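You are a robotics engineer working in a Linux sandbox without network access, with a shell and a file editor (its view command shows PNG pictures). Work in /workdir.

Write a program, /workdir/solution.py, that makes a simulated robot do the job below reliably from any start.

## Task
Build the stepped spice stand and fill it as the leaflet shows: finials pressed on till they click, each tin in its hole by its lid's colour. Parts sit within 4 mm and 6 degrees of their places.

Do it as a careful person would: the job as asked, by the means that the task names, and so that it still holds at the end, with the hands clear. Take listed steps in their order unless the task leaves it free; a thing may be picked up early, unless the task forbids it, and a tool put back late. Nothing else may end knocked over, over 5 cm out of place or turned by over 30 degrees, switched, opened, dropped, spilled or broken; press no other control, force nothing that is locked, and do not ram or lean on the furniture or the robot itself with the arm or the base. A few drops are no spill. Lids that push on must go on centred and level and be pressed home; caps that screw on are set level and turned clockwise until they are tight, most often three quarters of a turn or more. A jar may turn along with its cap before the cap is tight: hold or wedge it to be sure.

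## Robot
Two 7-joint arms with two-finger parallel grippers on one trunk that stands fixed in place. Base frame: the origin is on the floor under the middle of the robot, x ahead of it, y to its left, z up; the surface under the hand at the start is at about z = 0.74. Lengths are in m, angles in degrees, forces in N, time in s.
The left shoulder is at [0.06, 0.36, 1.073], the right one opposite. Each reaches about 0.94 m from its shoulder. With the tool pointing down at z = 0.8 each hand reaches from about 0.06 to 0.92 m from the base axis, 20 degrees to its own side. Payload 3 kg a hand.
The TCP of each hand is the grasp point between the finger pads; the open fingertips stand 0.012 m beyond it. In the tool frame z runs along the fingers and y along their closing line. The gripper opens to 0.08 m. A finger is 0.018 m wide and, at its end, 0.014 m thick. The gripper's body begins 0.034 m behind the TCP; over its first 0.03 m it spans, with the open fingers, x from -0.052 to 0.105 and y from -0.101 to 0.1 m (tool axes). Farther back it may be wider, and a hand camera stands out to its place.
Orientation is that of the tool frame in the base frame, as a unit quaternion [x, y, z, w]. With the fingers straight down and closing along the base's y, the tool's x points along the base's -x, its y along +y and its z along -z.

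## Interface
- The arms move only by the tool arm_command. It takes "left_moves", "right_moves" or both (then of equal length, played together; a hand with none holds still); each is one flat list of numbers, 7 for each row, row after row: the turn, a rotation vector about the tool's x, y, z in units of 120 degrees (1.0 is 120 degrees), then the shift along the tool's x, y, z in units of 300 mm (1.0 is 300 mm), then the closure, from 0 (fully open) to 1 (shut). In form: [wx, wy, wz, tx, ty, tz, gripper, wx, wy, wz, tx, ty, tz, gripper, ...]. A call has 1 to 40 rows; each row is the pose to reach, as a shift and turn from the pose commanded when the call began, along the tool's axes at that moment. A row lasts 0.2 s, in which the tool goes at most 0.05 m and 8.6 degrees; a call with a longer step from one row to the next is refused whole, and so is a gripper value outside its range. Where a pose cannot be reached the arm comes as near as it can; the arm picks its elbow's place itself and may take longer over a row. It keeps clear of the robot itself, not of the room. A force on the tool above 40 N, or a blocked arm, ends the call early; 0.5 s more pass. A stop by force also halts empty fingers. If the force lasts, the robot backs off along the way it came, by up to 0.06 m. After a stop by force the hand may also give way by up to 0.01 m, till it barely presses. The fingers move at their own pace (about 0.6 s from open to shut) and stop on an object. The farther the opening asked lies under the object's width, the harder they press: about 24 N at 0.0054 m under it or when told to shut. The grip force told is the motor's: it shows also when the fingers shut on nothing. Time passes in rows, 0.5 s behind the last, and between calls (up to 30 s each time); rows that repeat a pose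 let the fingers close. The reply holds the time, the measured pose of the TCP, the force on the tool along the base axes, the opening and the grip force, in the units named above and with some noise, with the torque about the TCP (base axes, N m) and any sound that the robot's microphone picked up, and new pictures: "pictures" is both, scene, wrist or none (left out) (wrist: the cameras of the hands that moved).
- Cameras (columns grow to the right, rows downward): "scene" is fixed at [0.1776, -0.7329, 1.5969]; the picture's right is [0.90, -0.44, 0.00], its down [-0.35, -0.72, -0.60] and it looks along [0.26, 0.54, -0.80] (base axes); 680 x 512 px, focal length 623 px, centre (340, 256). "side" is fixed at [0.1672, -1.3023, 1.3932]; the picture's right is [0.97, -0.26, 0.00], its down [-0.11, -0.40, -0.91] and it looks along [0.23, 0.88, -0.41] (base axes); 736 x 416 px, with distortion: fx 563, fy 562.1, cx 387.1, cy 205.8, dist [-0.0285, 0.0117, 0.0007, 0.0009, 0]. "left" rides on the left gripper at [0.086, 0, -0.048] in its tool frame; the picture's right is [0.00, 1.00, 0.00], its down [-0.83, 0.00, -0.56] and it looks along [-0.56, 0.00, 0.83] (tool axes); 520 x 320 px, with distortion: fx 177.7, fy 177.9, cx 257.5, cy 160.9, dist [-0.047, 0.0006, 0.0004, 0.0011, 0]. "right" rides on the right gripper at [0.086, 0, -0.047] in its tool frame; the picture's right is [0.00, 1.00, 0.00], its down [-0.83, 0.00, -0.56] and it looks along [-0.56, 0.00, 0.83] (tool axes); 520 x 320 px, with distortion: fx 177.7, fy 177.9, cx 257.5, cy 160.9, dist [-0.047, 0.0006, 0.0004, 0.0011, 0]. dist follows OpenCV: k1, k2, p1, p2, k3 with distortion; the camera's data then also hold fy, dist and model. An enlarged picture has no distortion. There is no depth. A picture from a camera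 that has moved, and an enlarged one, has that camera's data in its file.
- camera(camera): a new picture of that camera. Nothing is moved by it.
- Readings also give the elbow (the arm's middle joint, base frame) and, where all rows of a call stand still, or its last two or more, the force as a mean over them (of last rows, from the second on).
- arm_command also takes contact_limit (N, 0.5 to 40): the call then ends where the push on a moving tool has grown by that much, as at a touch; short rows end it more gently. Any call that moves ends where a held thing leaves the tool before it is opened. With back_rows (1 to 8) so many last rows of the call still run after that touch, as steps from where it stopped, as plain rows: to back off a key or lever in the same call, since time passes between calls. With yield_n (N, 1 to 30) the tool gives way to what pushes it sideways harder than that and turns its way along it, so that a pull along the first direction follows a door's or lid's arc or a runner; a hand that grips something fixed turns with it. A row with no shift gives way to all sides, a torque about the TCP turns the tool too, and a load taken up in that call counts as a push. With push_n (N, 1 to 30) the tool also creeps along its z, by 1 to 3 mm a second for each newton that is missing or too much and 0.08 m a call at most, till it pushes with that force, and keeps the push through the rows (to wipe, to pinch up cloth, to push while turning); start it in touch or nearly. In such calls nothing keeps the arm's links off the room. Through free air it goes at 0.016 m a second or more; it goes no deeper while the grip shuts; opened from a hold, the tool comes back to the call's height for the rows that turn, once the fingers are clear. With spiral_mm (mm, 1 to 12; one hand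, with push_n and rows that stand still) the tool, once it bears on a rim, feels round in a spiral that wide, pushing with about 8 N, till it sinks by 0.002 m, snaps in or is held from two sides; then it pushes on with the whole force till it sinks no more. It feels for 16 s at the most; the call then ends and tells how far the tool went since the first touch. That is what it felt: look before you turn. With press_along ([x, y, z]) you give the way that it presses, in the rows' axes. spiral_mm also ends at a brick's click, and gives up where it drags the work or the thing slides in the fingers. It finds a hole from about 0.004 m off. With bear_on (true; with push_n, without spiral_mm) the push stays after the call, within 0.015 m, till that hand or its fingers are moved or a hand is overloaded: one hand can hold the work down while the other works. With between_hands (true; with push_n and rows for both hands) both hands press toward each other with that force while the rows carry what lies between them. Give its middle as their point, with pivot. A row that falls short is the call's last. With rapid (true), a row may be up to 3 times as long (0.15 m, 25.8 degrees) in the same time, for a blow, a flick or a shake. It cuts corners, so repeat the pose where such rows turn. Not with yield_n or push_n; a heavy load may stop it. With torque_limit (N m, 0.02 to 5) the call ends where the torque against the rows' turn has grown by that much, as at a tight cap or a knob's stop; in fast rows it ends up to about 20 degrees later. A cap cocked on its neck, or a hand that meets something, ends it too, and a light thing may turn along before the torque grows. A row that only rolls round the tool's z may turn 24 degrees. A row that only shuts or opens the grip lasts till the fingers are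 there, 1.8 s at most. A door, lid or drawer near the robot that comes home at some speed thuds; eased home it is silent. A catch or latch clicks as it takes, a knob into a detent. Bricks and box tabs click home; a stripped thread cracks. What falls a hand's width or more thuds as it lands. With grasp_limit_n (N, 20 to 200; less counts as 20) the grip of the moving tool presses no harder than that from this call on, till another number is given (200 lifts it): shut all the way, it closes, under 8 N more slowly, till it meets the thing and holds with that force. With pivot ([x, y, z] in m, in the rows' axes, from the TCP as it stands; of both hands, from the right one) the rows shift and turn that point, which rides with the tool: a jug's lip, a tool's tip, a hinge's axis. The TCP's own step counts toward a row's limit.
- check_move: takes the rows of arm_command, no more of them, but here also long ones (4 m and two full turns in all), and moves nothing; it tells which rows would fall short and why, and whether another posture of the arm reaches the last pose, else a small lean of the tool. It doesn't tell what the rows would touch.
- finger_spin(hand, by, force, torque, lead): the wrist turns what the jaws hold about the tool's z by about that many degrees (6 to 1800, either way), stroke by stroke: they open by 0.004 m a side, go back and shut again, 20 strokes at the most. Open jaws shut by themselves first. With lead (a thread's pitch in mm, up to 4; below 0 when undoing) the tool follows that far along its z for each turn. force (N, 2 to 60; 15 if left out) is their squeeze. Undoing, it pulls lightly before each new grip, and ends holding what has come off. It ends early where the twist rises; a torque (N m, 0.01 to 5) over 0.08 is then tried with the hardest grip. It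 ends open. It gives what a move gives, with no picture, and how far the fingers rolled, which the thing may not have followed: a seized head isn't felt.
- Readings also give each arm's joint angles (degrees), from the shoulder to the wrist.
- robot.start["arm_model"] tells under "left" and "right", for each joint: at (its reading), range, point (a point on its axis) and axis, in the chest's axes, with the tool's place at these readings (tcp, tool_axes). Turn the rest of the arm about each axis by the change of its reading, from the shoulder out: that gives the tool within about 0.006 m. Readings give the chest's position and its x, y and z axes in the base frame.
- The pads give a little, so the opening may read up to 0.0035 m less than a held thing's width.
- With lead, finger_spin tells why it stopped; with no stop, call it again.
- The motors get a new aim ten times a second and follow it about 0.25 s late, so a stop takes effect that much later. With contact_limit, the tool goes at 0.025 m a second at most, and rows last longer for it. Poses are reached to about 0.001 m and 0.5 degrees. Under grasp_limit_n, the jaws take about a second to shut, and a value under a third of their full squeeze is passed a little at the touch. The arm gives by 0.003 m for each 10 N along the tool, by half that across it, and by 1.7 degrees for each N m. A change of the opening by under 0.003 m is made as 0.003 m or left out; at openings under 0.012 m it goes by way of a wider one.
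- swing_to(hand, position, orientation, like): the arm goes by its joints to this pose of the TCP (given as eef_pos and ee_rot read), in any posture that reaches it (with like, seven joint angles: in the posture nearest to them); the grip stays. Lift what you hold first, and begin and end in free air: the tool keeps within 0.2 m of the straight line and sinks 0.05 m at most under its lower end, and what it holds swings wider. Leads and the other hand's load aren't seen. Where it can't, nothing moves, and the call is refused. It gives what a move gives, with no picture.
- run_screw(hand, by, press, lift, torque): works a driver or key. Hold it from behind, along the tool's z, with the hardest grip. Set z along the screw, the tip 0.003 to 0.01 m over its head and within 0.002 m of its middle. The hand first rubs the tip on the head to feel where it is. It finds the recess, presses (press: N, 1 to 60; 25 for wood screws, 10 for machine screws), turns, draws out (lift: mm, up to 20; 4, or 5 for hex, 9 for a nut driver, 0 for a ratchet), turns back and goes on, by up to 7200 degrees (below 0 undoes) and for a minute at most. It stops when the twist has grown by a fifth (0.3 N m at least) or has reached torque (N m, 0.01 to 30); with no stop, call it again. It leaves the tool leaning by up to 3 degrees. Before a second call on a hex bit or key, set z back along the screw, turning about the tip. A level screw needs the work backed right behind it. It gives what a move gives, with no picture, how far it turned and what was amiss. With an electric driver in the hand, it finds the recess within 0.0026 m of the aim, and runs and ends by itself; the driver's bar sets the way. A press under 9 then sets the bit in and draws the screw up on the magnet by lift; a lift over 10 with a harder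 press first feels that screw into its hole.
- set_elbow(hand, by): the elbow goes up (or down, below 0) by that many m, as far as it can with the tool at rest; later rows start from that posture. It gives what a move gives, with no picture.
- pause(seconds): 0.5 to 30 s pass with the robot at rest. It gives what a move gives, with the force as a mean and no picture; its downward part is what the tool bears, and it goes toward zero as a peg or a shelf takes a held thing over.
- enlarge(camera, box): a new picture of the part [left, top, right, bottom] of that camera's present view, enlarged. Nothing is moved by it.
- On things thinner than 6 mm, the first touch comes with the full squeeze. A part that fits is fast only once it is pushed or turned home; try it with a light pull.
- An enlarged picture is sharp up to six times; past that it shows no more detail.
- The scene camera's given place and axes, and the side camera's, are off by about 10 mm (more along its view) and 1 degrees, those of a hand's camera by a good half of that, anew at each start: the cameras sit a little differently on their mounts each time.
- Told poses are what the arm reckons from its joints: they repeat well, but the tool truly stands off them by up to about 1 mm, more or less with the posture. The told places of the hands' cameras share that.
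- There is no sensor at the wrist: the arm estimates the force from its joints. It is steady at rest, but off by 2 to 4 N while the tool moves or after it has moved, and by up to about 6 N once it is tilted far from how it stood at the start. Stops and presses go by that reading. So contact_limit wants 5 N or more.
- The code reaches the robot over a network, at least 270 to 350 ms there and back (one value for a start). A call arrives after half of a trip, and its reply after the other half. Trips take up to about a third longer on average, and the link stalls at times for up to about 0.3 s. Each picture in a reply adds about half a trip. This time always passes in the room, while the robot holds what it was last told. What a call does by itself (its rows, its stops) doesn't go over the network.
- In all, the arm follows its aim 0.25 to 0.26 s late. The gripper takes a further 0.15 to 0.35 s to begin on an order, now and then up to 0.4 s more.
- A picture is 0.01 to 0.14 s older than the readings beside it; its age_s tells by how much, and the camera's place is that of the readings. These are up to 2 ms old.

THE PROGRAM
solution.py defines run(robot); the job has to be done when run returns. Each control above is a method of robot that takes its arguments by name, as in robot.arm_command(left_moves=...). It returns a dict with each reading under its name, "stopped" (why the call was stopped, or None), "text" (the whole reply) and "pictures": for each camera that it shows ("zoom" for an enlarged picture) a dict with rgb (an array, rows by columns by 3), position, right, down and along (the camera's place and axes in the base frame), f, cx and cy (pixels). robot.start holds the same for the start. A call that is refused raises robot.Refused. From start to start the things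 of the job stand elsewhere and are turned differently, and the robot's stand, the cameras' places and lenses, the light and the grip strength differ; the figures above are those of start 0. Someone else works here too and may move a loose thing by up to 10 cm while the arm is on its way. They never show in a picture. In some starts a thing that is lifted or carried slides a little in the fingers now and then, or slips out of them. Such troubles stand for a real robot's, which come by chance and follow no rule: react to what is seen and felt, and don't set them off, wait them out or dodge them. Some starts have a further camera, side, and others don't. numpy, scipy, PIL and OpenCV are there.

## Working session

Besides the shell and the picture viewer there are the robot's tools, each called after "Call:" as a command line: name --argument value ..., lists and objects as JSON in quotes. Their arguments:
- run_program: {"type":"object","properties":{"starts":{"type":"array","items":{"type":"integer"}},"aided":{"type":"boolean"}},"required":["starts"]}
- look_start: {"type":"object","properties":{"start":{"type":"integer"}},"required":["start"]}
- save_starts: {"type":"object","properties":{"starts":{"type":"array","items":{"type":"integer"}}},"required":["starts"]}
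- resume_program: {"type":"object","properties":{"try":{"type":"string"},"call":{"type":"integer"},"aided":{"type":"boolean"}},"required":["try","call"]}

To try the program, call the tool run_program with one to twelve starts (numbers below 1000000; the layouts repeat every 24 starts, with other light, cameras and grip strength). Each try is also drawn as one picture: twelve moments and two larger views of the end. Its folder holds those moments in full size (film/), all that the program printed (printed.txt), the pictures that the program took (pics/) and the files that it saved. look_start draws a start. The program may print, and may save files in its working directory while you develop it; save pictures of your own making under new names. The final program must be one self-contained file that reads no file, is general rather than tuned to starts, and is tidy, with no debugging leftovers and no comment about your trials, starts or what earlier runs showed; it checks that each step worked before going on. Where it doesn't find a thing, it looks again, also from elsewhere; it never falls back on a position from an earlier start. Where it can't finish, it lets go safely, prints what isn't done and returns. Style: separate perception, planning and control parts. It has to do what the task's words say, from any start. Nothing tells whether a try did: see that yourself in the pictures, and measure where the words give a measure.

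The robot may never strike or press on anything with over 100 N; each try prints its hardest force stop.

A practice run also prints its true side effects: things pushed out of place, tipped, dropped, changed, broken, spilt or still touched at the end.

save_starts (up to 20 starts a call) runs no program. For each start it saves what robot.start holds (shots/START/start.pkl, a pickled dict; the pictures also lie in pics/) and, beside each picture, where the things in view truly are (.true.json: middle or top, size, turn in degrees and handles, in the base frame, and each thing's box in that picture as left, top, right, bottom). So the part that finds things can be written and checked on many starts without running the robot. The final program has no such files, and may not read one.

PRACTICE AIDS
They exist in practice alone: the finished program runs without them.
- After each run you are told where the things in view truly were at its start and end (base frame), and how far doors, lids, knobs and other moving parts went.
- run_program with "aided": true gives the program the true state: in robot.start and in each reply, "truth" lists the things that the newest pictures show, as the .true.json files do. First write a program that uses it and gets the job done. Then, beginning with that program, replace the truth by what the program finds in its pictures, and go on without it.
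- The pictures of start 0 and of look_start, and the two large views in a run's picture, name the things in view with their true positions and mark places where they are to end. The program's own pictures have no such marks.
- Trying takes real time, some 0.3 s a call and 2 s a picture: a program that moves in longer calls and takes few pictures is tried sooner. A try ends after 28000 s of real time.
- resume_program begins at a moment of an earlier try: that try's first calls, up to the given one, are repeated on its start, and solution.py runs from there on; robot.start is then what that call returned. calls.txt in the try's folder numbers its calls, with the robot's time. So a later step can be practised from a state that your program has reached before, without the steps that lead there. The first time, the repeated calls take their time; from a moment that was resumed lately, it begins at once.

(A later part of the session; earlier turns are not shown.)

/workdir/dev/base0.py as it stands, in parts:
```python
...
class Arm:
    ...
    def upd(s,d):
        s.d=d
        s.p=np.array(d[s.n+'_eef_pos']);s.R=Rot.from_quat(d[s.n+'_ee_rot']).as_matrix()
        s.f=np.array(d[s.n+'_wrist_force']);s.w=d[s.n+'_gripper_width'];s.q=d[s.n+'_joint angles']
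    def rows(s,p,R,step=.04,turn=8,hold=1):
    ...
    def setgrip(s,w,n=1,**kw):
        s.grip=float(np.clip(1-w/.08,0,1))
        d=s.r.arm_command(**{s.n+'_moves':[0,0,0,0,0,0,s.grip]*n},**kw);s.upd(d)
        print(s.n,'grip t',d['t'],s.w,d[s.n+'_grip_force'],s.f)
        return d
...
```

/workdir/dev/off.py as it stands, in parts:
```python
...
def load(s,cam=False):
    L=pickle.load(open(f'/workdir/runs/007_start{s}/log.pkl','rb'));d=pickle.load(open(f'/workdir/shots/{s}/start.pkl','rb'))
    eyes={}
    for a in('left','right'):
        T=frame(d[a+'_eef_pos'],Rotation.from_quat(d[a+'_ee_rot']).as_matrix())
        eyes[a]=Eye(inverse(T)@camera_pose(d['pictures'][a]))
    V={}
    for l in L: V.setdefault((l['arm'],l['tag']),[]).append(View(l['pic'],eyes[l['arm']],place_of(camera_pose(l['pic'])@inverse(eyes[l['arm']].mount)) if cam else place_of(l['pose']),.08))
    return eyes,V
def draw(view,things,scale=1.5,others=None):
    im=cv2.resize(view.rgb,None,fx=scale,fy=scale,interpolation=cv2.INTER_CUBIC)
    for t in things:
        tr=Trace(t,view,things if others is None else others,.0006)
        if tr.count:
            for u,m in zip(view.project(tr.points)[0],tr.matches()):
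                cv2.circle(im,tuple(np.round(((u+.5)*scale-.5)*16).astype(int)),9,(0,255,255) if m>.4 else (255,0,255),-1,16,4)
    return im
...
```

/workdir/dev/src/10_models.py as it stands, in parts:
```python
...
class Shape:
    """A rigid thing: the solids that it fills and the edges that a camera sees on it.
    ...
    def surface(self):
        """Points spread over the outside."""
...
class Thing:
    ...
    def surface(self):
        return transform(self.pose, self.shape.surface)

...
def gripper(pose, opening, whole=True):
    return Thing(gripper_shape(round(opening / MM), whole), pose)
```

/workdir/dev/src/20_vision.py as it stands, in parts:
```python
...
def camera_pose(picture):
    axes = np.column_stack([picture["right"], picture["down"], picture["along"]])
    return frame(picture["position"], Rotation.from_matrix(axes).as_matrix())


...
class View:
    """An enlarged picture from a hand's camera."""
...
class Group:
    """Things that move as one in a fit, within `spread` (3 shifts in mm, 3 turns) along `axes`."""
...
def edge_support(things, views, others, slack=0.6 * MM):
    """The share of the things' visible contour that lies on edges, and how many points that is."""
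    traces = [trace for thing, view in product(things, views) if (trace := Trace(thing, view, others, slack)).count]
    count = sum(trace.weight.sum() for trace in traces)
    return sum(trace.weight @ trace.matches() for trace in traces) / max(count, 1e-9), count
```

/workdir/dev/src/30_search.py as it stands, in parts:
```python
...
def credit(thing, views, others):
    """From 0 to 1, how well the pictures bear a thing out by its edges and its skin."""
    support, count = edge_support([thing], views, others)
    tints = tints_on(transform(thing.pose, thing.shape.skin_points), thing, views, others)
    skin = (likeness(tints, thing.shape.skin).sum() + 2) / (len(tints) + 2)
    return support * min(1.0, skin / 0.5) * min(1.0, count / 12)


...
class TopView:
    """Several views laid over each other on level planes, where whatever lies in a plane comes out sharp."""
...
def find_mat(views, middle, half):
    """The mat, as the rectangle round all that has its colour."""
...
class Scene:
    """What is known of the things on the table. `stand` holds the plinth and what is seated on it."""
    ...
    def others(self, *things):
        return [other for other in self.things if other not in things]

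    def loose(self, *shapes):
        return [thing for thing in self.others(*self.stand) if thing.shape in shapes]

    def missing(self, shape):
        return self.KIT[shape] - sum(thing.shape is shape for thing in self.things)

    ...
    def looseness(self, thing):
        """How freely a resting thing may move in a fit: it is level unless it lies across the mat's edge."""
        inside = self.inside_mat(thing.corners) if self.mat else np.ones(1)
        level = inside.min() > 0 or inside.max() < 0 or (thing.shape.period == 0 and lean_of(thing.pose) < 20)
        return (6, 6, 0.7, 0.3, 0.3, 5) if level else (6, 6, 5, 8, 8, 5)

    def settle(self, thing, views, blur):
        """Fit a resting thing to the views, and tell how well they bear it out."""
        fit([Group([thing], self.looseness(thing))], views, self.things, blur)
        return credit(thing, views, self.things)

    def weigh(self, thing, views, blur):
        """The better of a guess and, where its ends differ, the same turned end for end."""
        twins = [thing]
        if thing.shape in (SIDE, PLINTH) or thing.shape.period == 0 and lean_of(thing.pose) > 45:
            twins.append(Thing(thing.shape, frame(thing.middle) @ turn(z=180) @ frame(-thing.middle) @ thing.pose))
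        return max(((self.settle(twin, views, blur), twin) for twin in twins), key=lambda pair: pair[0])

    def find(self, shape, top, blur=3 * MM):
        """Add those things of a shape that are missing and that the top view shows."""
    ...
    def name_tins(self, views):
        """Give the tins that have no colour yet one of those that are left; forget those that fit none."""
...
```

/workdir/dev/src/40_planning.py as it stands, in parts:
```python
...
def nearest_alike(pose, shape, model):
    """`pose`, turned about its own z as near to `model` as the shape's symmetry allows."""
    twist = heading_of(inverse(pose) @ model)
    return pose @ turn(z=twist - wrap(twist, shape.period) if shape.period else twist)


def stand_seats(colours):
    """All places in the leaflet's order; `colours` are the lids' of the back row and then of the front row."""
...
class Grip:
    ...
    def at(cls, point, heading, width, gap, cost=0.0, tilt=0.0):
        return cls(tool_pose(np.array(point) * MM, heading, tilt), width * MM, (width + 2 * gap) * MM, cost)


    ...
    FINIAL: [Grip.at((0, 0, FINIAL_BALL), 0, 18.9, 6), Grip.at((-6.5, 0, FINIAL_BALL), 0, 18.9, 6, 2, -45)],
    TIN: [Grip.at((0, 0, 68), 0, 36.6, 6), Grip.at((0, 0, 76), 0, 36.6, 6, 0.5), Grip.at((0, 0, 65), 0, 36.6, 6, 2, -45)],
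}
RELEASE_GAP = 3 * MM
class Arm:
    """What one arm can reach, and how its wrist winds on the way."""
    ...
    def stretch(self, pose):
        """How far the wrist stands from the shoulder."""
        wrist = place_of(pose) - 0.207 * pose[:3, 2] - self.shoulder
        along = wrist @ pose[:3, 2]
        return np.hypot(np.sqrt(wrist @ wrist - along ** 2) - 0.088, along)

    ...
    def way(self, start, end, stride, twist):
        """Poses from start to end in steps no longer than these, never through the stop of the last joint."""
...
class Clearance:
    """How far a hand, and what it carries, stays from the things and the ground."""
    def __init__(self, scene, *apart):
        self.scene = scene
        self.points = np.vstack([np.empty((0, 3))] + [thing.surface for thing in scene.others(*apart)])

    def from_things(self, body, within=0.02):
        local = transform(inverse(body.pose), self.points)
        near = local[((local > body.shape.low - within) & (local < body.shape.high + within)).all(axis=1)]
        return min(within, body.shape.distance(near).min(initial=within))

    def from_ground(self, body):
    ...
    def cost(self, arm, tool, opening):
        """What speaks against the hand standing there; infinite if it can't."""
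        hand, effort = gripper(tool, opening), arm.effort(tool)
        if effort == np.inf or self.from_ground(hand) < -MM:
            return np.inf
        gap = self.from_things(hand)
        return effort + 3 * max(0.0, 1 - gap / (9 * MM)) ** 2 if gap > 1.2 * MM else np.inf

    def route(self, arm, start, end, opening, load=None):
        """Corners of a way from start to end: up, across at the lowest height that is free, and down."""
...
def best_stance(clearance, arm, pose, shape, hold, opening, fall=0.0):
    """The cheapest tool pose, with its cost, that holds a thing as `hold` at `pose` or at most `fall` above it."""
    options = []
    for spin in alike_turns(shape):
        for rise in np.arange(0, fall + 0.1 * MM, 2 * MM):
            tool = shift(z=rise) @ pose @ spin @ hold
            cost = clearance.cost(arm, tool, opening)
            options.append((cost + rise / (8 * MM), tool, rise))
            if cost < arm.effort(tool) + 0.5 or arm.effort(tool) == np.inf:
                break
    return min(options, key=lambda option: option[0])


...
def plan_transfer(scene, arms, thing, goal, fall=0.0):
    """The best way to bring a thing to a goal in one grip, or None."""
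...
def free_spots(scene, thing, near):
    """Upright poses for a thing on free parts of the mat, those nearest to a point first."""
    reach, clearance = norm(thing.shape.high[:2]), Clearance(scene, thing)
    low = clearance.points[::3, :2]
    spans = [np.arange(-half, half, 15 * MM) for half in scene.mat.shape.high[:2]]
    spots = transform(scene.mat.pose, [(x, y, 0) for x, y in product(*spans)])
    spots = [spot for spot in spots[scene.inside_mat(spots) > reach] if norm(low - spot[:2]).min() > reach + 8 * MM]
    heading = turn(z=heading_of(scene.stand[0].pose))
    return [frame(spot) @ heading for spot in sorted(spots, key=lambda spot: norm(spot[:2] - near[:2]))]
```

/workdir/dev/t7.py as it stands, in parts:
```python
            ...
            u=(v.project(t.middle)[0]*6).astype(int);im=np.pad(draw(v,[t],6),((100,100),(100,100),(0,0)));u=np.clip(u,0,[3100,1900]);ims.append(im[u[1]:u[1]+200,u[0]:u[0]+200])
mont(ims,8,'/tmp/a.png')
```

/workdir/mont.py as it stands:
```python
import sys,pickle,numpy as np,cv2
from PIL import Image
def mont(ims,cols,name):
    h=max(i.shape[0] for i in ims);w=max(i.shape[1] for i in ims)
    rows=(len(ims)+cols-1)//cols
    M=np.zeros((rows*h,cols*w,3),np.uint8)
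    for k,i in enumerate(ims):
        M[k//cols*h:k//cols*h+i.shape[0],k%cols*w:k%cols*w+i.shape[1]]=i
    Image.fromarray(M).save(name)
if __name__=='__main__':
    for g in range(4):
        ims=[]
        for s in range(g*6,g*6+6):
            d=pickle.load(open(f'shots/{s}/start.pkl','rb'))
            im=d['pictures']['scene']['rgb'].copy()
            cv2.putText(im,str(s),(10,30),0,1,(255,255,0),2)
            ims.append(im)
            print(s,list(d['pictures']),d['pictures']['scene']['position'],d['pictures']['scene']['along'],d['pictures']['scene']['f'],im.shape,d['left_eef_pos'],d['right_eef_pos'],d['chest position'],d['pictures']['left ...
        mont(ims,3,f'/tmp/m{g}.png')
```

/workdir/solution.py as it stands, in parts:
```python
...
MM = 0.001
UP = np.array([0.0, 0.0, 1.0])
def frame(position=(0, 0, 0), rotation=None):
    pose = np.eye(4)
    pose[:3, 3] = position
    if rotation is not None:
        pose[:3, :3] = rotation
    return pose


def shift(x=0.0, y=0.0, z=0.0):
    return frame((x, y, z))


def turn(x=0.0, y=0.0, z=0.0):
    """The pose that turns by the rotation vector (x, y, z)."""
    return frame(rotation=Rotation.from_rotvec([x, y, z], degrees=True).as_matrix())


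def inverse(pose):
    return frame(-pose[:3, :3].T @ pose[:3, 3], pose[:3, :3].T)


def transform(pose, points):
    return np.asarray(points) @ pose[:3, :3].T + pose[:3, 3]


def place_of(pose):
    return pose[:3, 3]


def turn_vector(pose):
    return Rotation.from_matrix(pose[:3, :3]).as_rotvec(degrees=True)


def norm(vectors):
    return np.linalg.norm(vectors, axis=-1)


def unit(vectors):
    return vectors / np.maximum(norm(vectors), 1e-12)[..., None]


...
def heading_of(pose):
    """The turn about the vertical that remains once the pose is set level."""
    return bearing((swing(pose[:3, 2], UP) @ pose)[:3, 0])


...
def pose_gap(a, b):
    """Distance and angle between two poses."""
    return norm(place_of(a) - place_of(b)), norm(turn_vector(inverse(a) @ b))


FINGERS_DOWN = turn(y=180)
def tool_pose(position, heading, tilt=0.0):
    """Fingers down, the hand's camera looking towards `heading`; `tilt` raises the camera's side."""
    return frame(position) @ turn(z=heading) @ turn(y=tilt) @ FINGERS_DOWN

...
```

```bash
cd /workdir/dev; python3 - <<'E'
p='/workdir/dev/src/40_planning.py';s=open(p).read()
s=s.replace('''        self.points = np.vstack([np.empty((0, 3))] + [thing.surface for thing in scene.others(*apart)])

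    def from_things(self, body, within=0.02):
        local = transform(inverse(body.pose), self.points)
        near = local[((local > body.shape.low - within) & (local < body.shape.high + within)).all(axis=1)]
        return min(within, body.shape.distance(near).min(initial=within))
''','''        self.clouds = [(cloud, cloud.min(axis=0), cloud.max(axis=0)) for cloud in (thing.surface for thing in scene.others(*apart))]

    def from_things(self, body, within=13 * MM):
        corners = transform(body.pose, body.shape.box_corners)
        low, high = corners.min(axis=0) - within, corners.max(axis=0) + within
        clouds = [cloud[cloud[:, 2] > low[2]] for cloud, start, end in self.clouds if (start < high).all() and (end > low).all()]
        local = transform(inverse(body.pose), np.vstack([np.empty((0, 3))] + clouds))
        near = local[((local > body.shape.low - within) & (local < body.shape.high + within)).all(axis=1)]
        return body.shape.distance(near).min(initial=within)
''')
s=s.replace("max(0.0, 1 - gap / (9 * MM)) ** 2","max(0.0, 1 - gap / (8 * MM)) ** 2")
s=s.replace('''    reach, clearance = norm(thing.shape.high[:2]), Clearance(scene, thing)
    low = clearance.points[::3, :2]
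''','''    reach = norm(thing.shape.high[:2])
    taken = np.vstack([other.surface[::3, :2] for other in scene.others(thing)])
''').replace("norm(low - spot[:2])","norm(taken - spot[:2])")
s=s.replace("Grip.at((0, 0, 76), 0, 36.6, 6, 0.5)","Grip.at((0, 0, 77), 0, 36.6, 6, 0.5)").replace("rise / (8 * MM)","rise / (5 * MM)")
open(p,'w').write(s)
E
cat > src/50_control.py <<'E'


# ======================================================================================
# Control: one hand and its camera
# ======================================================================================

class Trouble(Exception):
    """A step did not work."""


@dataclass
class Load:
    """A held thing and its pose in the tool frame."""
    thing: Thing
    pose: np.ndarray
    width: float


class Hand:
    FULL_OPENING, ROWS = 0.08, 20

    def __init__(self, robot, name):
        self.robot, self.name, self.arm = robot, name, Arm(name, robot.start["chest position"])
        self.load, self.closure = None, 0.0
        self.read(robot.start)
        self.aim, self.lens = self.pose, robot.start["pictures"][name]
        self.eye = Eye(inverse(self.pose) @ camera_pose(self.lens))

    def read(self, reply):
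        self.pose = frame(reply[f"{self.name}_eef_pos"], Rotation.from_quat(reply[f"{self.name}_ee_rot"]).as_matrix())
        self.opening, self.force = reply[f"{self.name}_gripper_width"], np.array(reply[f"{self.name}_wrist_force"])
        if self.load:
            self.load.thing.pose = self.pose @ self.load.pose

    def follow(self, poses, **options):
        """Pass through the poses, a row each. Returns the last reply; it tells if the way was cut short."""
        for first in range(0, len(poses), self.ROWS):
            part = poses[first:first + self.ROWS]
            steps = [inverse(self.aim) @ pose for pose in part]
            rows = [float(n) for step in steps for n in (*turn_vector(step) / 120, *place_of(step) / 0.3, self.closure)]
            reply = self.robot.arm_command(**{f"{self.name}_moves": rows}, **options)
            self.read(reply)
            distance, angle = pose_gap(self.pose, part[-1])
            if reply["stopped"] or len(part) < self.ROWS and (distance > 8 * MM or angle > 4):
                self.aim = self.pose
                return reply
            self.aim = part[-1]
        return reply

    def travel(self, corners):
        """Move briskly through free air, along straight lines between the corners."""
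        poses = [self.aim]
        for corner in corners:
            poses += self.arm.way(poses[-1], corner, 35 * MM if self.load else 45 * MM, 8)
        reply = self.follow(poses[1:] + poses[-1:])
        distance, angle = pose_gap(self.pose, corners[-1])
        if reply["stopped"] or distance > 8 * MM or angle > 4:
            raise Trouble(f"the {self.name} hand didn't get through: {reply['stopped'] or 'out of reach'}")

    def aim_for(self, pose):
        """The aim that brings the tool to a pose, given how far it now stands off its aim."""
        return pose @ inverse(self.pose) @ self.aim

    def adjust(self, pose, point):
        """Bring the tool to a nearby pose, till `point` of the tool frame is right to a fraction of a millimetre."""
        for _ in range(3):
            if norm(transform(self.pose, point) - transform(pose, point)) < 0.2 * MM and pose_gap(self.pose, pose)[1] < 0.3:
                break
            poses = self.arm.way(self.aim, self.aim_for(pose), 8 * MM, 3)
            self.follow(poses + poses[-1:])

    def creep(self, pose, stride, limit):
        """Move slowly to a pose, and stop at a push of `limit`."""
        return self.follow(self.arm.way(self.aim, self.aim_for(pose), stride, 2), contact_limit=limit)

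    def set_opening(self, width):
        self.closure = float(np.clip(1 - width / self.FULL_OPENING, 0, 1))
        self.follow([self.aim] * 2)

    def holds(self):
        return self.load is not None and self.opening > self.load.width - 5 * MM

    def look(self, points):
        """An enlarged picture of the part of the camera's view in which the points lie."""
        local = transform(inverse(self.pose @ self.eye.mount @ self.eye.correction), points)
        slopes = local[:, :2] / np.maximum(local[:, 2:], 0.01)
        r = np.minimum(norm(slopes), 2.2)[:, None]
        k1, k2 = self.lens["dist"][:2]
        pixels = unit(slopes) * r * (1 + k1 * r ** 2 + k2 * r ** 4) * self.lens["f"] + (self.lens["cx"], self.lens["cy"])
        size = np.array(self.lens["rgb"].shape[1::-1])
        low = np.clip(pixels.min(axis=0), 0, size - 20)
        high = np.clip(pixels.max(axis=0), low + 20, size)
        reply = self.robot.enlarge(camera=self.name, box=[int(n) for n in (*low, *high)])
        return View(reply["pictures"]["zoom"], self.eye, place_of(self.pose), self.opening)

    def stance_to_see(self, camera, heading, tilt):
        """The tool pose that puts the camera at a point, or as near to it as the arm reaches."""
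        pose = tool_pose((0, 0, 0), heading, tilt)
        pose = frame(camera - place_of(pose @ self.eye.mount)) @ pose
        while self.arm.stretch(pose) > 0.68:
            pose = shift(*0.01 * unit(self.arm.shoulder - place_of(pose))[:2]) @ pose
        return pose
E
cat > src/60_job.py <<'E'


# ======================================================================================
# The job
# ======================================================================================

def patch(middle, half_x, half_y, height=0.0):
    """Points that span a piece of the table."""
    return np.asarray(middle) + np.array(list(product((-half_x, 0, half_x), (-half_y, 0, half_y), (0, height))))


def around(things, margin):
    """Points that span things with a margin."""
    corners = np.vstack([thing.corners for thing in things])
    return np.vstack([corners + margin * way for way in (*np.eye(3), *-np.eye(3))])


class Job:
    HIGH = 1.05

    def __init__(self, robot):
        self.scene, self.seats = Scene(), []
        self.hands = {name: Hand(robot, name) for name in ("right", "left")}
        self.arms = [hand.arm for hand in self.hands.values()]
        self.out = set(self.hands)

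    @property
    def plinth(self):
        return self.scene.stand[0]

    # ---------------------------------------------------------------- moving

    def go(self, hand, pose):
        """Take a hand to a pose, clear of all known things and with the other hand out of the way."""
        for other in self.hands.values():
            if other is not hand:
                self.park(other)
        self.out.add(hand.name)
        self.move(hand, pose)

    def move(self, hand, pose):
        apart = [hand.load.thing] if hand.load else []
        opening = max(hand.opening, hand.FULL_OPENING * (1 - hand.closure))
        hand.travel(Clearance(self.scene, *apart).route(hand.arm, hand.pose, pose, opening, hand.load))

    def park(self, hand):
        if hand.name in self.out:
            self.move(hand, tool_pose((0.36, 0.56 * hand.arm.side, 1.08), 0))
            self.out.remove(hand.name)

    def look_from(self, hand, camera, heading, tilt, *patches):
        hand.closure = 0.0
        self.go(hand, hand.stance_to_see(np.asarray(camera), heading, tilt))
        return [hand.look(points) for points in patches]

    # ---------------------------------------------------------------- looking round

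    def find_plinth(self):
        hand = self.hands["right"]
        for x, y in ((0.42, -0.12), (0.5, 0.1), (0.5, -0.3), (0.32, 0.0)):
            middle = np.array([x + 0.1, y, MAT_Z])
            views = self.look_from(hand, (x, y, 1.22), 0, 18, patch(middle, 0.28, 0.42))
            self.scene.find(PLINTH, TopView(views, middle[:2], (0.28, 0.35)), blur=6 * MM)
            if self.scene.things:
                self.scene.stand = self.scene.things[:1]
                return views
        raise Trouble("no plinth in sight")

    def circle_plinth(self, hand):
        """Views of the plinth from all round and from far to the hand's side, to calibrate its camera by."""
        middle, side, views = place_of(self.plinth.pose), hand.arm.side, []
        for heading, tilt, slant in ((20, 10, 15), (-50, 28, 0), (-110, 0, 28), (-170, 22, 8)):
            camera = middle + 0.29 * (UP - np.tan(np.radians(slant)) * turn(z=side * heading)[:3, 0])
            views += self.look_from(hand, camera, side * heading, tilt, patch(middle + (0.02, 0, 0), 0.1, 0.17, 0.02))
        for y in (0.15, 0.37):
            patches = [patch(middle + (x, side * (0.1 + y / 2), 0), 0.14, 0.22, 0.08) for x in (-0.02, 0.2)]
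            views += self.look_from(hand, middle + (0.02, side * y, 0.38), 0, 18, *patches)
        return views

    def calibrate(self, hand, views, spread):
        """Find the camera's true mount, and which way round the plinth stands."""
        fit([Group([self.plinth], spread)], views, [], 12 * MM, hand.eye)
        _, plinth = self.scene.weigh(self.plinth, views, MM)
        self.plinth.pose = plinth.pose
        if credit(self.plinth, views, []) < LIKELY:
            raise Trouble(f"the {hand.name} camera doesn't show the plinth clearly")

    def survey(self):
        """Find all things, calibrate both cameras and read the leaflet."""
        scene, right, left = self.scene, self.hands["right"], self.hands["left"]
        views = self.find_plinth()
        views += self.circle_plinth(right)
        self.calibrate(right, views, (15, 15, 0.3, 0.05, 0.05, 3))
        self.read_order(right)
        views += self.circle_plinth(left)
        self.calibrate(left, [view for view in views if view.eye is left.eye], (0.5, 0.5, 0.1, 0.05, 0.05, 0.3))
        middle, half = self.plinth.middle[:2] + (0.08, -0.04), (0.3, 0.56)
        scene.mat = find_mat(views, middle, half)
        self.find_missing([view for view in views if place_of(view.pose)[2] > 1.1], middle, half)
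        for hand in self.hands.values():
            groups = [Group([thing], scene.looseness(thing)) for thing in scene.things]
            fit(groups, [view for view in views if view.eye is hand.eye], [], 1.5 * MM, hand.eye)

    def read_order(self, hand):
        """Find the leaflet behind the plinth and take the places of the tins from it."""
        middle, views = place_of(self.plinth.pose), []
        for y in (-0.16, -0.03, -0.3, 0.12):
            views += self.look_from(hand, middle + (0.12, y, 0.36), 0, 8, patch(middle + (0.35, y, 0), 0.07, 0.24, 0.08))
            if len(views) > 1:
                self.scene.find(LEAFLET, TopView(views, middle[:2] + (0.35, -0.1), (0.12, 0.42)))
                for colours in filter(None, (read_leaflet(leaflet, views) for leaflet in self.scene.loose(LEAFLET))):
                    self.seats = stand_seats(colours)
                    return
        raise Trouble("the leaflet can't be read")

    def find_missing(self, views, middle, half):
        top = TopView(views, middle, half, self.scene.loose(LEAFLET))
        for shape in self.scene.KIT:
            self.scene.find(shape, top)
        self.scene.name_tins(views)

    def search(self, near):
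        """Look for what is missing: round a point first, then all over the table."""
        raise Trouble("not found")

    # ---------------------------------------------------------------- handling

    def take(self, plan):
        """Look at a thing from close by, grip it and lift it."""
        hand, thing, grip = self.hands[plan.arm.name], plan.thing, plan.grip
        back = max(0.0, thing.corners[:, 2].max() - plan.take[2, 3]) + 30 * MM
        hand.closure = 1 - grip.wide / hand.FULL_OPENING
        self.go(hand, shift(z=back) @ plan.take)
        held_as = inverse(thing.pose) @ plan.take
        view = hand.look(around([thing], 25 * MM))
        if self.scene.settle(thing, [view], 3 * MM) < LIKELY:
            self.scene.things.remove(thing)
            raise Trouble(f"the {thing.name} isn't where it was")
        tool = thing.pose @ held_as
        hand.adjust(shift(z=back) @ tool, np.zeros(3))
        if hand.creep(tool, 5 * MM, 10)["stopped"]:
            raise Trouble(f"the fingers met something on their way to the {thing.name}")
        hand.adjust(tool, np.zeros(3))
        hand.set_opening(0.0)
        hand.load = Load(thing, inverse(tool) @ thing.pose, grip.width)
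        if not hand.holds() or hand.opening > grip.width + 3 * MM:
            raise Trouble(f"the fingers missed the {thing.name}")
        return hand

    def sight(self, hand, seat, blur):
        """Measure in one picture how the hand holds its part and where the stand is."""
        thing, scene = hand.load.thing, self.scene
        guides = [guide.thing for guide, _ in seat.guides]
        view = hand.look(around([thing, Thing(thing.shape, seat.goal(self.plinth))], 22 * MM))
        groups = [Group([thing], (3, 1, 1.5, 1, 4, 1), hand.pose), Group(scene.stand, (2, 2, 0.3, 0.05, 0.05, 0.5))]
        fit(groups, [view], scene.things, blur)
        if guides:
            fit([Group([guide], (0.5, 0.5, 0.1, 0.2, 0.2, 0.2)) for guide in guides], [view], scene.things, 0.7 * MM)
        hand.load.pose = inverse(hand.pose) @ thing.pose
        if credit(thing, [view], scene.things) < 0.4:
            raise Trouble(f"the {thing.name} isn't in the fingers as it was")

    def tool_over(self, hand, seat, leave, height):
        """The tool pose, turned about as `leave`, that holds the part so high over its place."""
        goal = nearest_alike(seat.goal(self.plinth), seat.shape, leave @ hand.load.pose)
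        return shift(z=height) @ goal @ inverse(hand.load.pose)

    def insert(self, hand, seat, leave):
        """Line the held part up over its place and lower it home."""
        foot = place_of(hand.load.pose)
        rest = (leave @ hand.load.pose)[2, 3] - seat.goal(self.plinth)[2, 3]
        rest = rest if rest > 1.5 * MM else 0.0
        first = 90 * MM if seat.shape is RISER else seat.entry + 15 * MM
        self.go(hand, self.tool_over(hand, seat, leave, first))
        self.sight(hand, seat, 3 * MM)
        if seat.shape is RISER:
            hand.adjust(self.tool_over(hand, seat, leave, first), foot)
        hand.adjust(self.tool_over(hand, seat, leave, seat.entry + 3 * MM), foot)
        self.sight(hand, seat, MM)
        hand.adjust(self.tool_over(hand, seat, leave, seat.entry + 3 * MM), foot)
        push = 25 if seat.shape is FINIAL else 8
        hand.creep(self.tool_over(hand, seat, leave, rest or -push * 0.3 * MM - MM), 2 * MM, push)
        left = hand.load.thing.pose[2, 3] - seat.goal(self.plinth)[2, 3]
        if left > rest + 2.5 * MM:
            raise Trouble(f"the {seat.name} stuck {left / MM:.0f} mm above its place")

    def let_go(self, hand):
        """Open the fingers a little and lift them clear."""
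        thing, width = hand.load.thing, hand.load.width
        hand.load = None
        hand.set_opening(width + 2 * RELEASE_GAP)
        rise = max(0.0, thing.corners[:, 2].max() - hand.pose[2, 3]) + 35 * MM
        hand.follow(hand.arm.way(hand.aim, shift(z=rise) @ hand.aim, 15 * MM, 2))

    def seated(self, hand, seat, thing):
        """Check from above that a part sits in its place."""
        scene, goal = self.scene, seat.goal(self.plinth)
        thing.pose = nearest_alike(goal, seat.shape, thing.pose)
        view = hand.look(around([thing], 25 * MM))
        fit([Group(scene.stand, (1, 1, 0.3, 0.05, 0.05, 0.3)), Group([thing], (1, 1, 0.5, 0.5, 0.5, 0.5))], [view], scene.things, 1.5 * MM)
        distance, angle = pose_gap(nearest_alike(thing.pose, seat.shape, goal), seat.goal(self.plinth))
        return credit(thing, [view], scene.things) > 0.45 and distance < 2.5 * MM and angle < 4

    def fill(self, seat):
        things = [thing for thing in self.scene.loose(seat.shape) if thing.colour == seat.colour]
        plans = [plan_transfer(self.scene, self.arms, thing, seat.goal(self.plinth), seat.fall) for thing in things]
        plan = min(filter(None, plans), key=lambda plan: plan.cost, default=None)
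        if plan is None:
            raise Trouble(f"no way to bring the {seat.name} to its place")
        hand = self.take(plan)
        self.insert(hand, seat, plan.leave)
        self.let_go(hand)
        if not self.seated(hand, seat, plan.thing):
            print(f"the {seat.name} doesn't sit in its place")
        seat.thing = plan.thing
        self.scene.stand.append(plan.thing)

    def run(self):
        self.survey()
        for seat in self.seats:
            self.fill(seat)
        for hand in self.hands.values():
            self.park(hand)


def run(robot):
    Job(robot).run()
E
cat > trace.py <<'E'


# ---- development trace (not part of the final file) ----
import pickle, time, traceback, os
np.set_printoptions(precision=2,suppress=True,linewidth=200)
_log=open('trace.txt','w');_T=[0.0];_N=[0,0];_J=[None]
def say(*a): print(f'{_T[0]:6.1f} c{_N[0]}',*a,file=_log,flush=True)
def tw(T): return np.r_[place_of(T)*1e3,turn_vector(T)]
class Spy:
    def __init__(s,r): s.r=r;s.start=r.start;s.Refused=r.Refused
    def __getattr__(s,n):
        def f(**k):
            d=getattr(s.r,n)(**k);_N[0]+=1;_T[0]=d.get('t',_T[0])
            if n!='enlarge':
                a=k.get('hand') or('left' if 'left_moves' in k else 'right');m=k.get(a+'_moves',[0]*7)
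                extra=[l for l in d['text'].splitlines() if not l.startswith(('t:','left_','right_','chest'))]
                say('  ',n[:3],a[0],len(m)//7,np.array(m[-4:-1])*300,{x:y for x,y in k.items() if 'moves' not in x} or '','->',np.array(d.get(a+'_eef_pos',[0]))*1e3,'F',d.get(a+'_wrist_force'),'w',d.get(a+'_gripper_width'),d.get(a+'_grip_force'),*extra)
            return d
        return f
SH={s.name:s for s in(PLINTH,SIDE,RISER,RAIL,FINIAL,TIN,LEAFLET)}
_V=[]
def snap(tag,views=None):
    """save the newest view with the present beliefs"""
    j=_J[0];os.makedirs('dbg',exist_ok=True)
    for v in views or _V[-1:]:
        _N[1]+=1
        pickle.dump(dict(jpg=cv2.imencode('.png',v.rgb)[1],f=v.focal,c=v.centre,tool=v.tool,mount=v.eye.mount,cor=v.eye.correction,opening=v.opening,things=[(t.shape.name,t.pose,t.colour,t in j.scene.stand) for t in j.scene.things],mat=j.scene.mat and (j.scene.mat.shape.boxes,j.scene.mat.pose)),open(f'dbg/{_N[1]:03d}_{tag}.pkl','wb'))
def hook(cls,name,after=None,before=None):
    f=getattr(cls,name)
    def g(s,*a,**k):
        b=before(s,*a) if before else None
        try: r=f(s,*a,**k)
        except Trouble as e:
            if not hasattr(e,'told'): e.told=1;say('TROUBLE',name,e);snap('trouble')
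            raise
        if after: after(s,r,b,*a)
        return r
    setattr(cls,name,g)
def _look(s,v,b,*a): v.opening=s.opening;_V.append(v);del _V[:-30]
hook(Hand,'look',_look)
def _survey(s,r,b):
    say('SURVEY',{sh.name:s.scene.missing(sh) for sh in s.scene.KIT if s.scene.missing(sh)},*[tw(h.eye.correction) for h in s.hands.values()],'cpu',round(time.process_time()));snap('survey',_V)
hook(Job,'survey',_survey)
def _sight(s,r,b,hand,seat,*a):
    t=hand.load.thing;g=seat.goal(s.plinth)
    say('sight',seat.name,'slid',tw(hand.load.pose@inverse(b[0])),'stand',tw(inverse(b[1])@s.plinth.pose)[[0,1,2,5]],'goal',tw(inverse(b[2])@g)[[0,1,2,5]],'off',tw(inverse(g)@nearest_alike(t.pose,t.shape,g)),'cr',round(credit(t,_V[-1:],s.scene.things),2),round(edge_support(s.scene.stand,_V[-1:],s.scene.things)[0],2),f'#{_N[1]+1}');snap('sight')
hook(Job,'sight',_sight,lambda s,h,seat,*a:(h.load.pose,s.plinth.pose,seat.goal(s.plinth)))
def _take(s,r,b,plan,*a): say('TOOK',plan.thing.name,'moved',tw(inverse(b)@plan.thing.pose),f'#{_N[1]+1}');snap('take')
hook(Job,'take',_take,lambda s,p,*a:(say('TAKE',p.thing.name,p.arm.name,round(p.cost,1),place_of(p.grip.pose)*1e3,*[round(heading_of(x@FINGERS_DOWN)) for x in(p.take,p.leave)]),p.thing.pose)[1])
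def _seated(s,r,b,hand,seat,t):
    g=s.plinth.pose@seat.pose;say('SEATED',seat.name,r,tw(inverse(g)@nearest_alike(t.pose,t.shape,g)),round(credit(t,_V[-1:],s.scene.things),2),f'#{_N[1]+1}','cpu',round(time.process_time()));snap('seated')
hook(Job,'seated',_seated)
def _ins(s,r,b,hand,seat,*a):
    t=hand.load.thing;g=seat.goal(s.plinth);say('INSERTED',seat.name,tw(inverse(g)@nearest_alike(t.pose,t.shape,g)))
hook(Job,'insert',_ins)
def run(robot):
    j=_J[0]=Job(Spy(robot))
    try: j.run()
    except Exception as e: say(traceback.format_exc());print('EXC',repr(e))
    say('END',sum(s.thing is not None for s in j.seats));print('seated',sum(s.thing is not None for s in j.seats),'t',_T[0],'cpu',round(time.process_time()))
E
cat > build.sh <<'E'
#!/bin/sh
# build.sh [extra files]: dev build with trace; build.sh final: clean build
cd /workdir/dev
if [ "$1" = final ]; then cat src/*.py > ../solution.py; else cat src/*.py trace.py "$@" > ../solution.py; fi
python3 -m py_compile ../solution.py && wc -l ../solution.py
E
chmod +x build.sh; ./build.sh
cat > show.py <<'E'
"""show.py run ids... : overlay of saved beliefs"""
from off import *
SH={s.name:s for s in(PLINTH,SIDE,RISER,RAIL,FINIAL,TIN,LEAFLET)}
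def rundir(r): return sorted(glob.glob(f'/workdir/runs/{r}' if '_' in str(r) else f'/workdir/runs/*_start{r}'))[-1]
def dbg(r,i):
    d=pickle.load(open(glob.glob(f'{rundir(r)}/dbg/{int(i):03d}_*')[0],'rb'))
    v=View.__new__(View);v.rgb=cv2.imdecode(d['jpg'],1);v.focal,v.centre,v.tool=d['f'],d['c'],d['tool'];v.eye=Eye(d['mount'],d['cor']);v.gripper=gripper(v.tool,d['opening'],False)
    S=Scene();S.things=[Thing(SH[n],p,c) for n,p,c,_ in d['things']];S.stand=[t for t,q in zip(S.things,d['things']) if q[3]]
    if d['mat']: S.mat=Thing(Shape('mat','mat',180,boxes=d['mat'][0]/MM),d['mat'][1])
    return v,S
if __name__=='__main__':
    ims=[];r=sys.argv[1];args=sys.argv[2:]
    for a in args:
        if ':' in a: r,a=a.split(':')
        v,S=dbg(r,a.rstrip('r'));im=draw(v,[] if a.endswith('r') else S.things,1.5 if len(args)<5 else 1);cv2.putText(im,f'{r}:{a}',(4,14),0,.5,(255,255,0));ims.append(im)
    mont(ims,2 if len(args)<5 else 3,'/tmp/a.png')
E
```

```text
1422 ../solution.py
```

Call:
run_program --starts '[0]'

```text
start 0: the program ran to its end; ended at 216 s after 121 calls; force stops 0; side effects: spice stand board is still touched; sr rail1 is still touched; picture: runs/009_start0/film.png
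truly, at the start (base frame, m): rack plinth middle [0.407, -0.065, 0.769], turned -92.0 degrees; stepped side middle [0.392, -0.265, 0.799], turned -92.0 degrees; stepped side middle [0.391, -0.315, 0.799], turned -92.0 degrees; riser block middle [0.448, -0.472, 0.768], turned -71.0 degrees; holed rail middle [0.54, -0.069, 0.756], turned -92.0 degrees; holed rail middle [0.643, -0.068, 0.756], turned -99.0 degrees; basil tin middle [0.564, 0.144, 0.792], turned -107.0 degrees; caraway tin middle [0.43, 0.214, 0.792], turned -90.0 degrees; chilli tin middle [0.499, 0.225, 0.792], turned -1.0 degrees; fennel tin middle [0.663, 0.122, 0.792], turned -6.0 degrees; juniper tin middle [0.362, 0.216, 0.792], turned -90.0 degrees; mace tin middle [0.496, 0.146, 0.792], turned -73.0 degrees; mustard tin middle [0.651, 0.238, 0.792], turned -158.0 degrees; nigella tin middle [0.33, 0.156, 0.792], turned -135.0 degrees; sesame tin middle [0.566, 0.211, 0.792], turned -73.0 degrees; sumac tin middle [0.388, 0.147, 0.792], turned 82.0 degrees
truly, at the end (base frame, m): rack plinth middle [0.407, -0.066, 0.769], turned -92.0 degrees; stepped side middle [0.403, -0.203, 0.807], turned -92.0 degrees; stepped side middle [0.411, 0.071, 0.807], turned -92.0 degrees; riser block middle [0.439, -0.067, 0.789], turned -92.0 degrees; holed rail middle [0.54, -0.069, 0.756], turned -92.0 degrees; holed rail middle [0.643, -0.069, 0.757], turned -99.0 degrees; basil tin middle [0.564, 0.144, 0.792], turned -107.0 degrees; caraway tin middle [0.43, 0.214, 0.792], turned -90.0 degrees; chilli tin middle [0.499, 0.225, 0.792], turned -1.0 degrees; fennel tin middle [0.663, 0.122, 0.792], turned -6.0 degrees; juniper tin middle [0.362, 0.216, 0.792], turned -90.0 degrees; mace tin middle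 [0.496, 0.146, 0.792], turned -73.0 degrees; mustard tin middle [0.651, 0.238, 0.792], turned -158.0 degrees; nigella tin middle [0.33, 0.156, 0.792], turned -135.0 degrees; sesame tin middle [0.566, 0.211, 0.792], turned -73.0 degrees; sumac tin middle [0.388, 0.147, 0.792], turned 82.0 degrees
EXC Trouble('the fingers missed the holed rail')
seated 3 t 216.0 cpu 24
```

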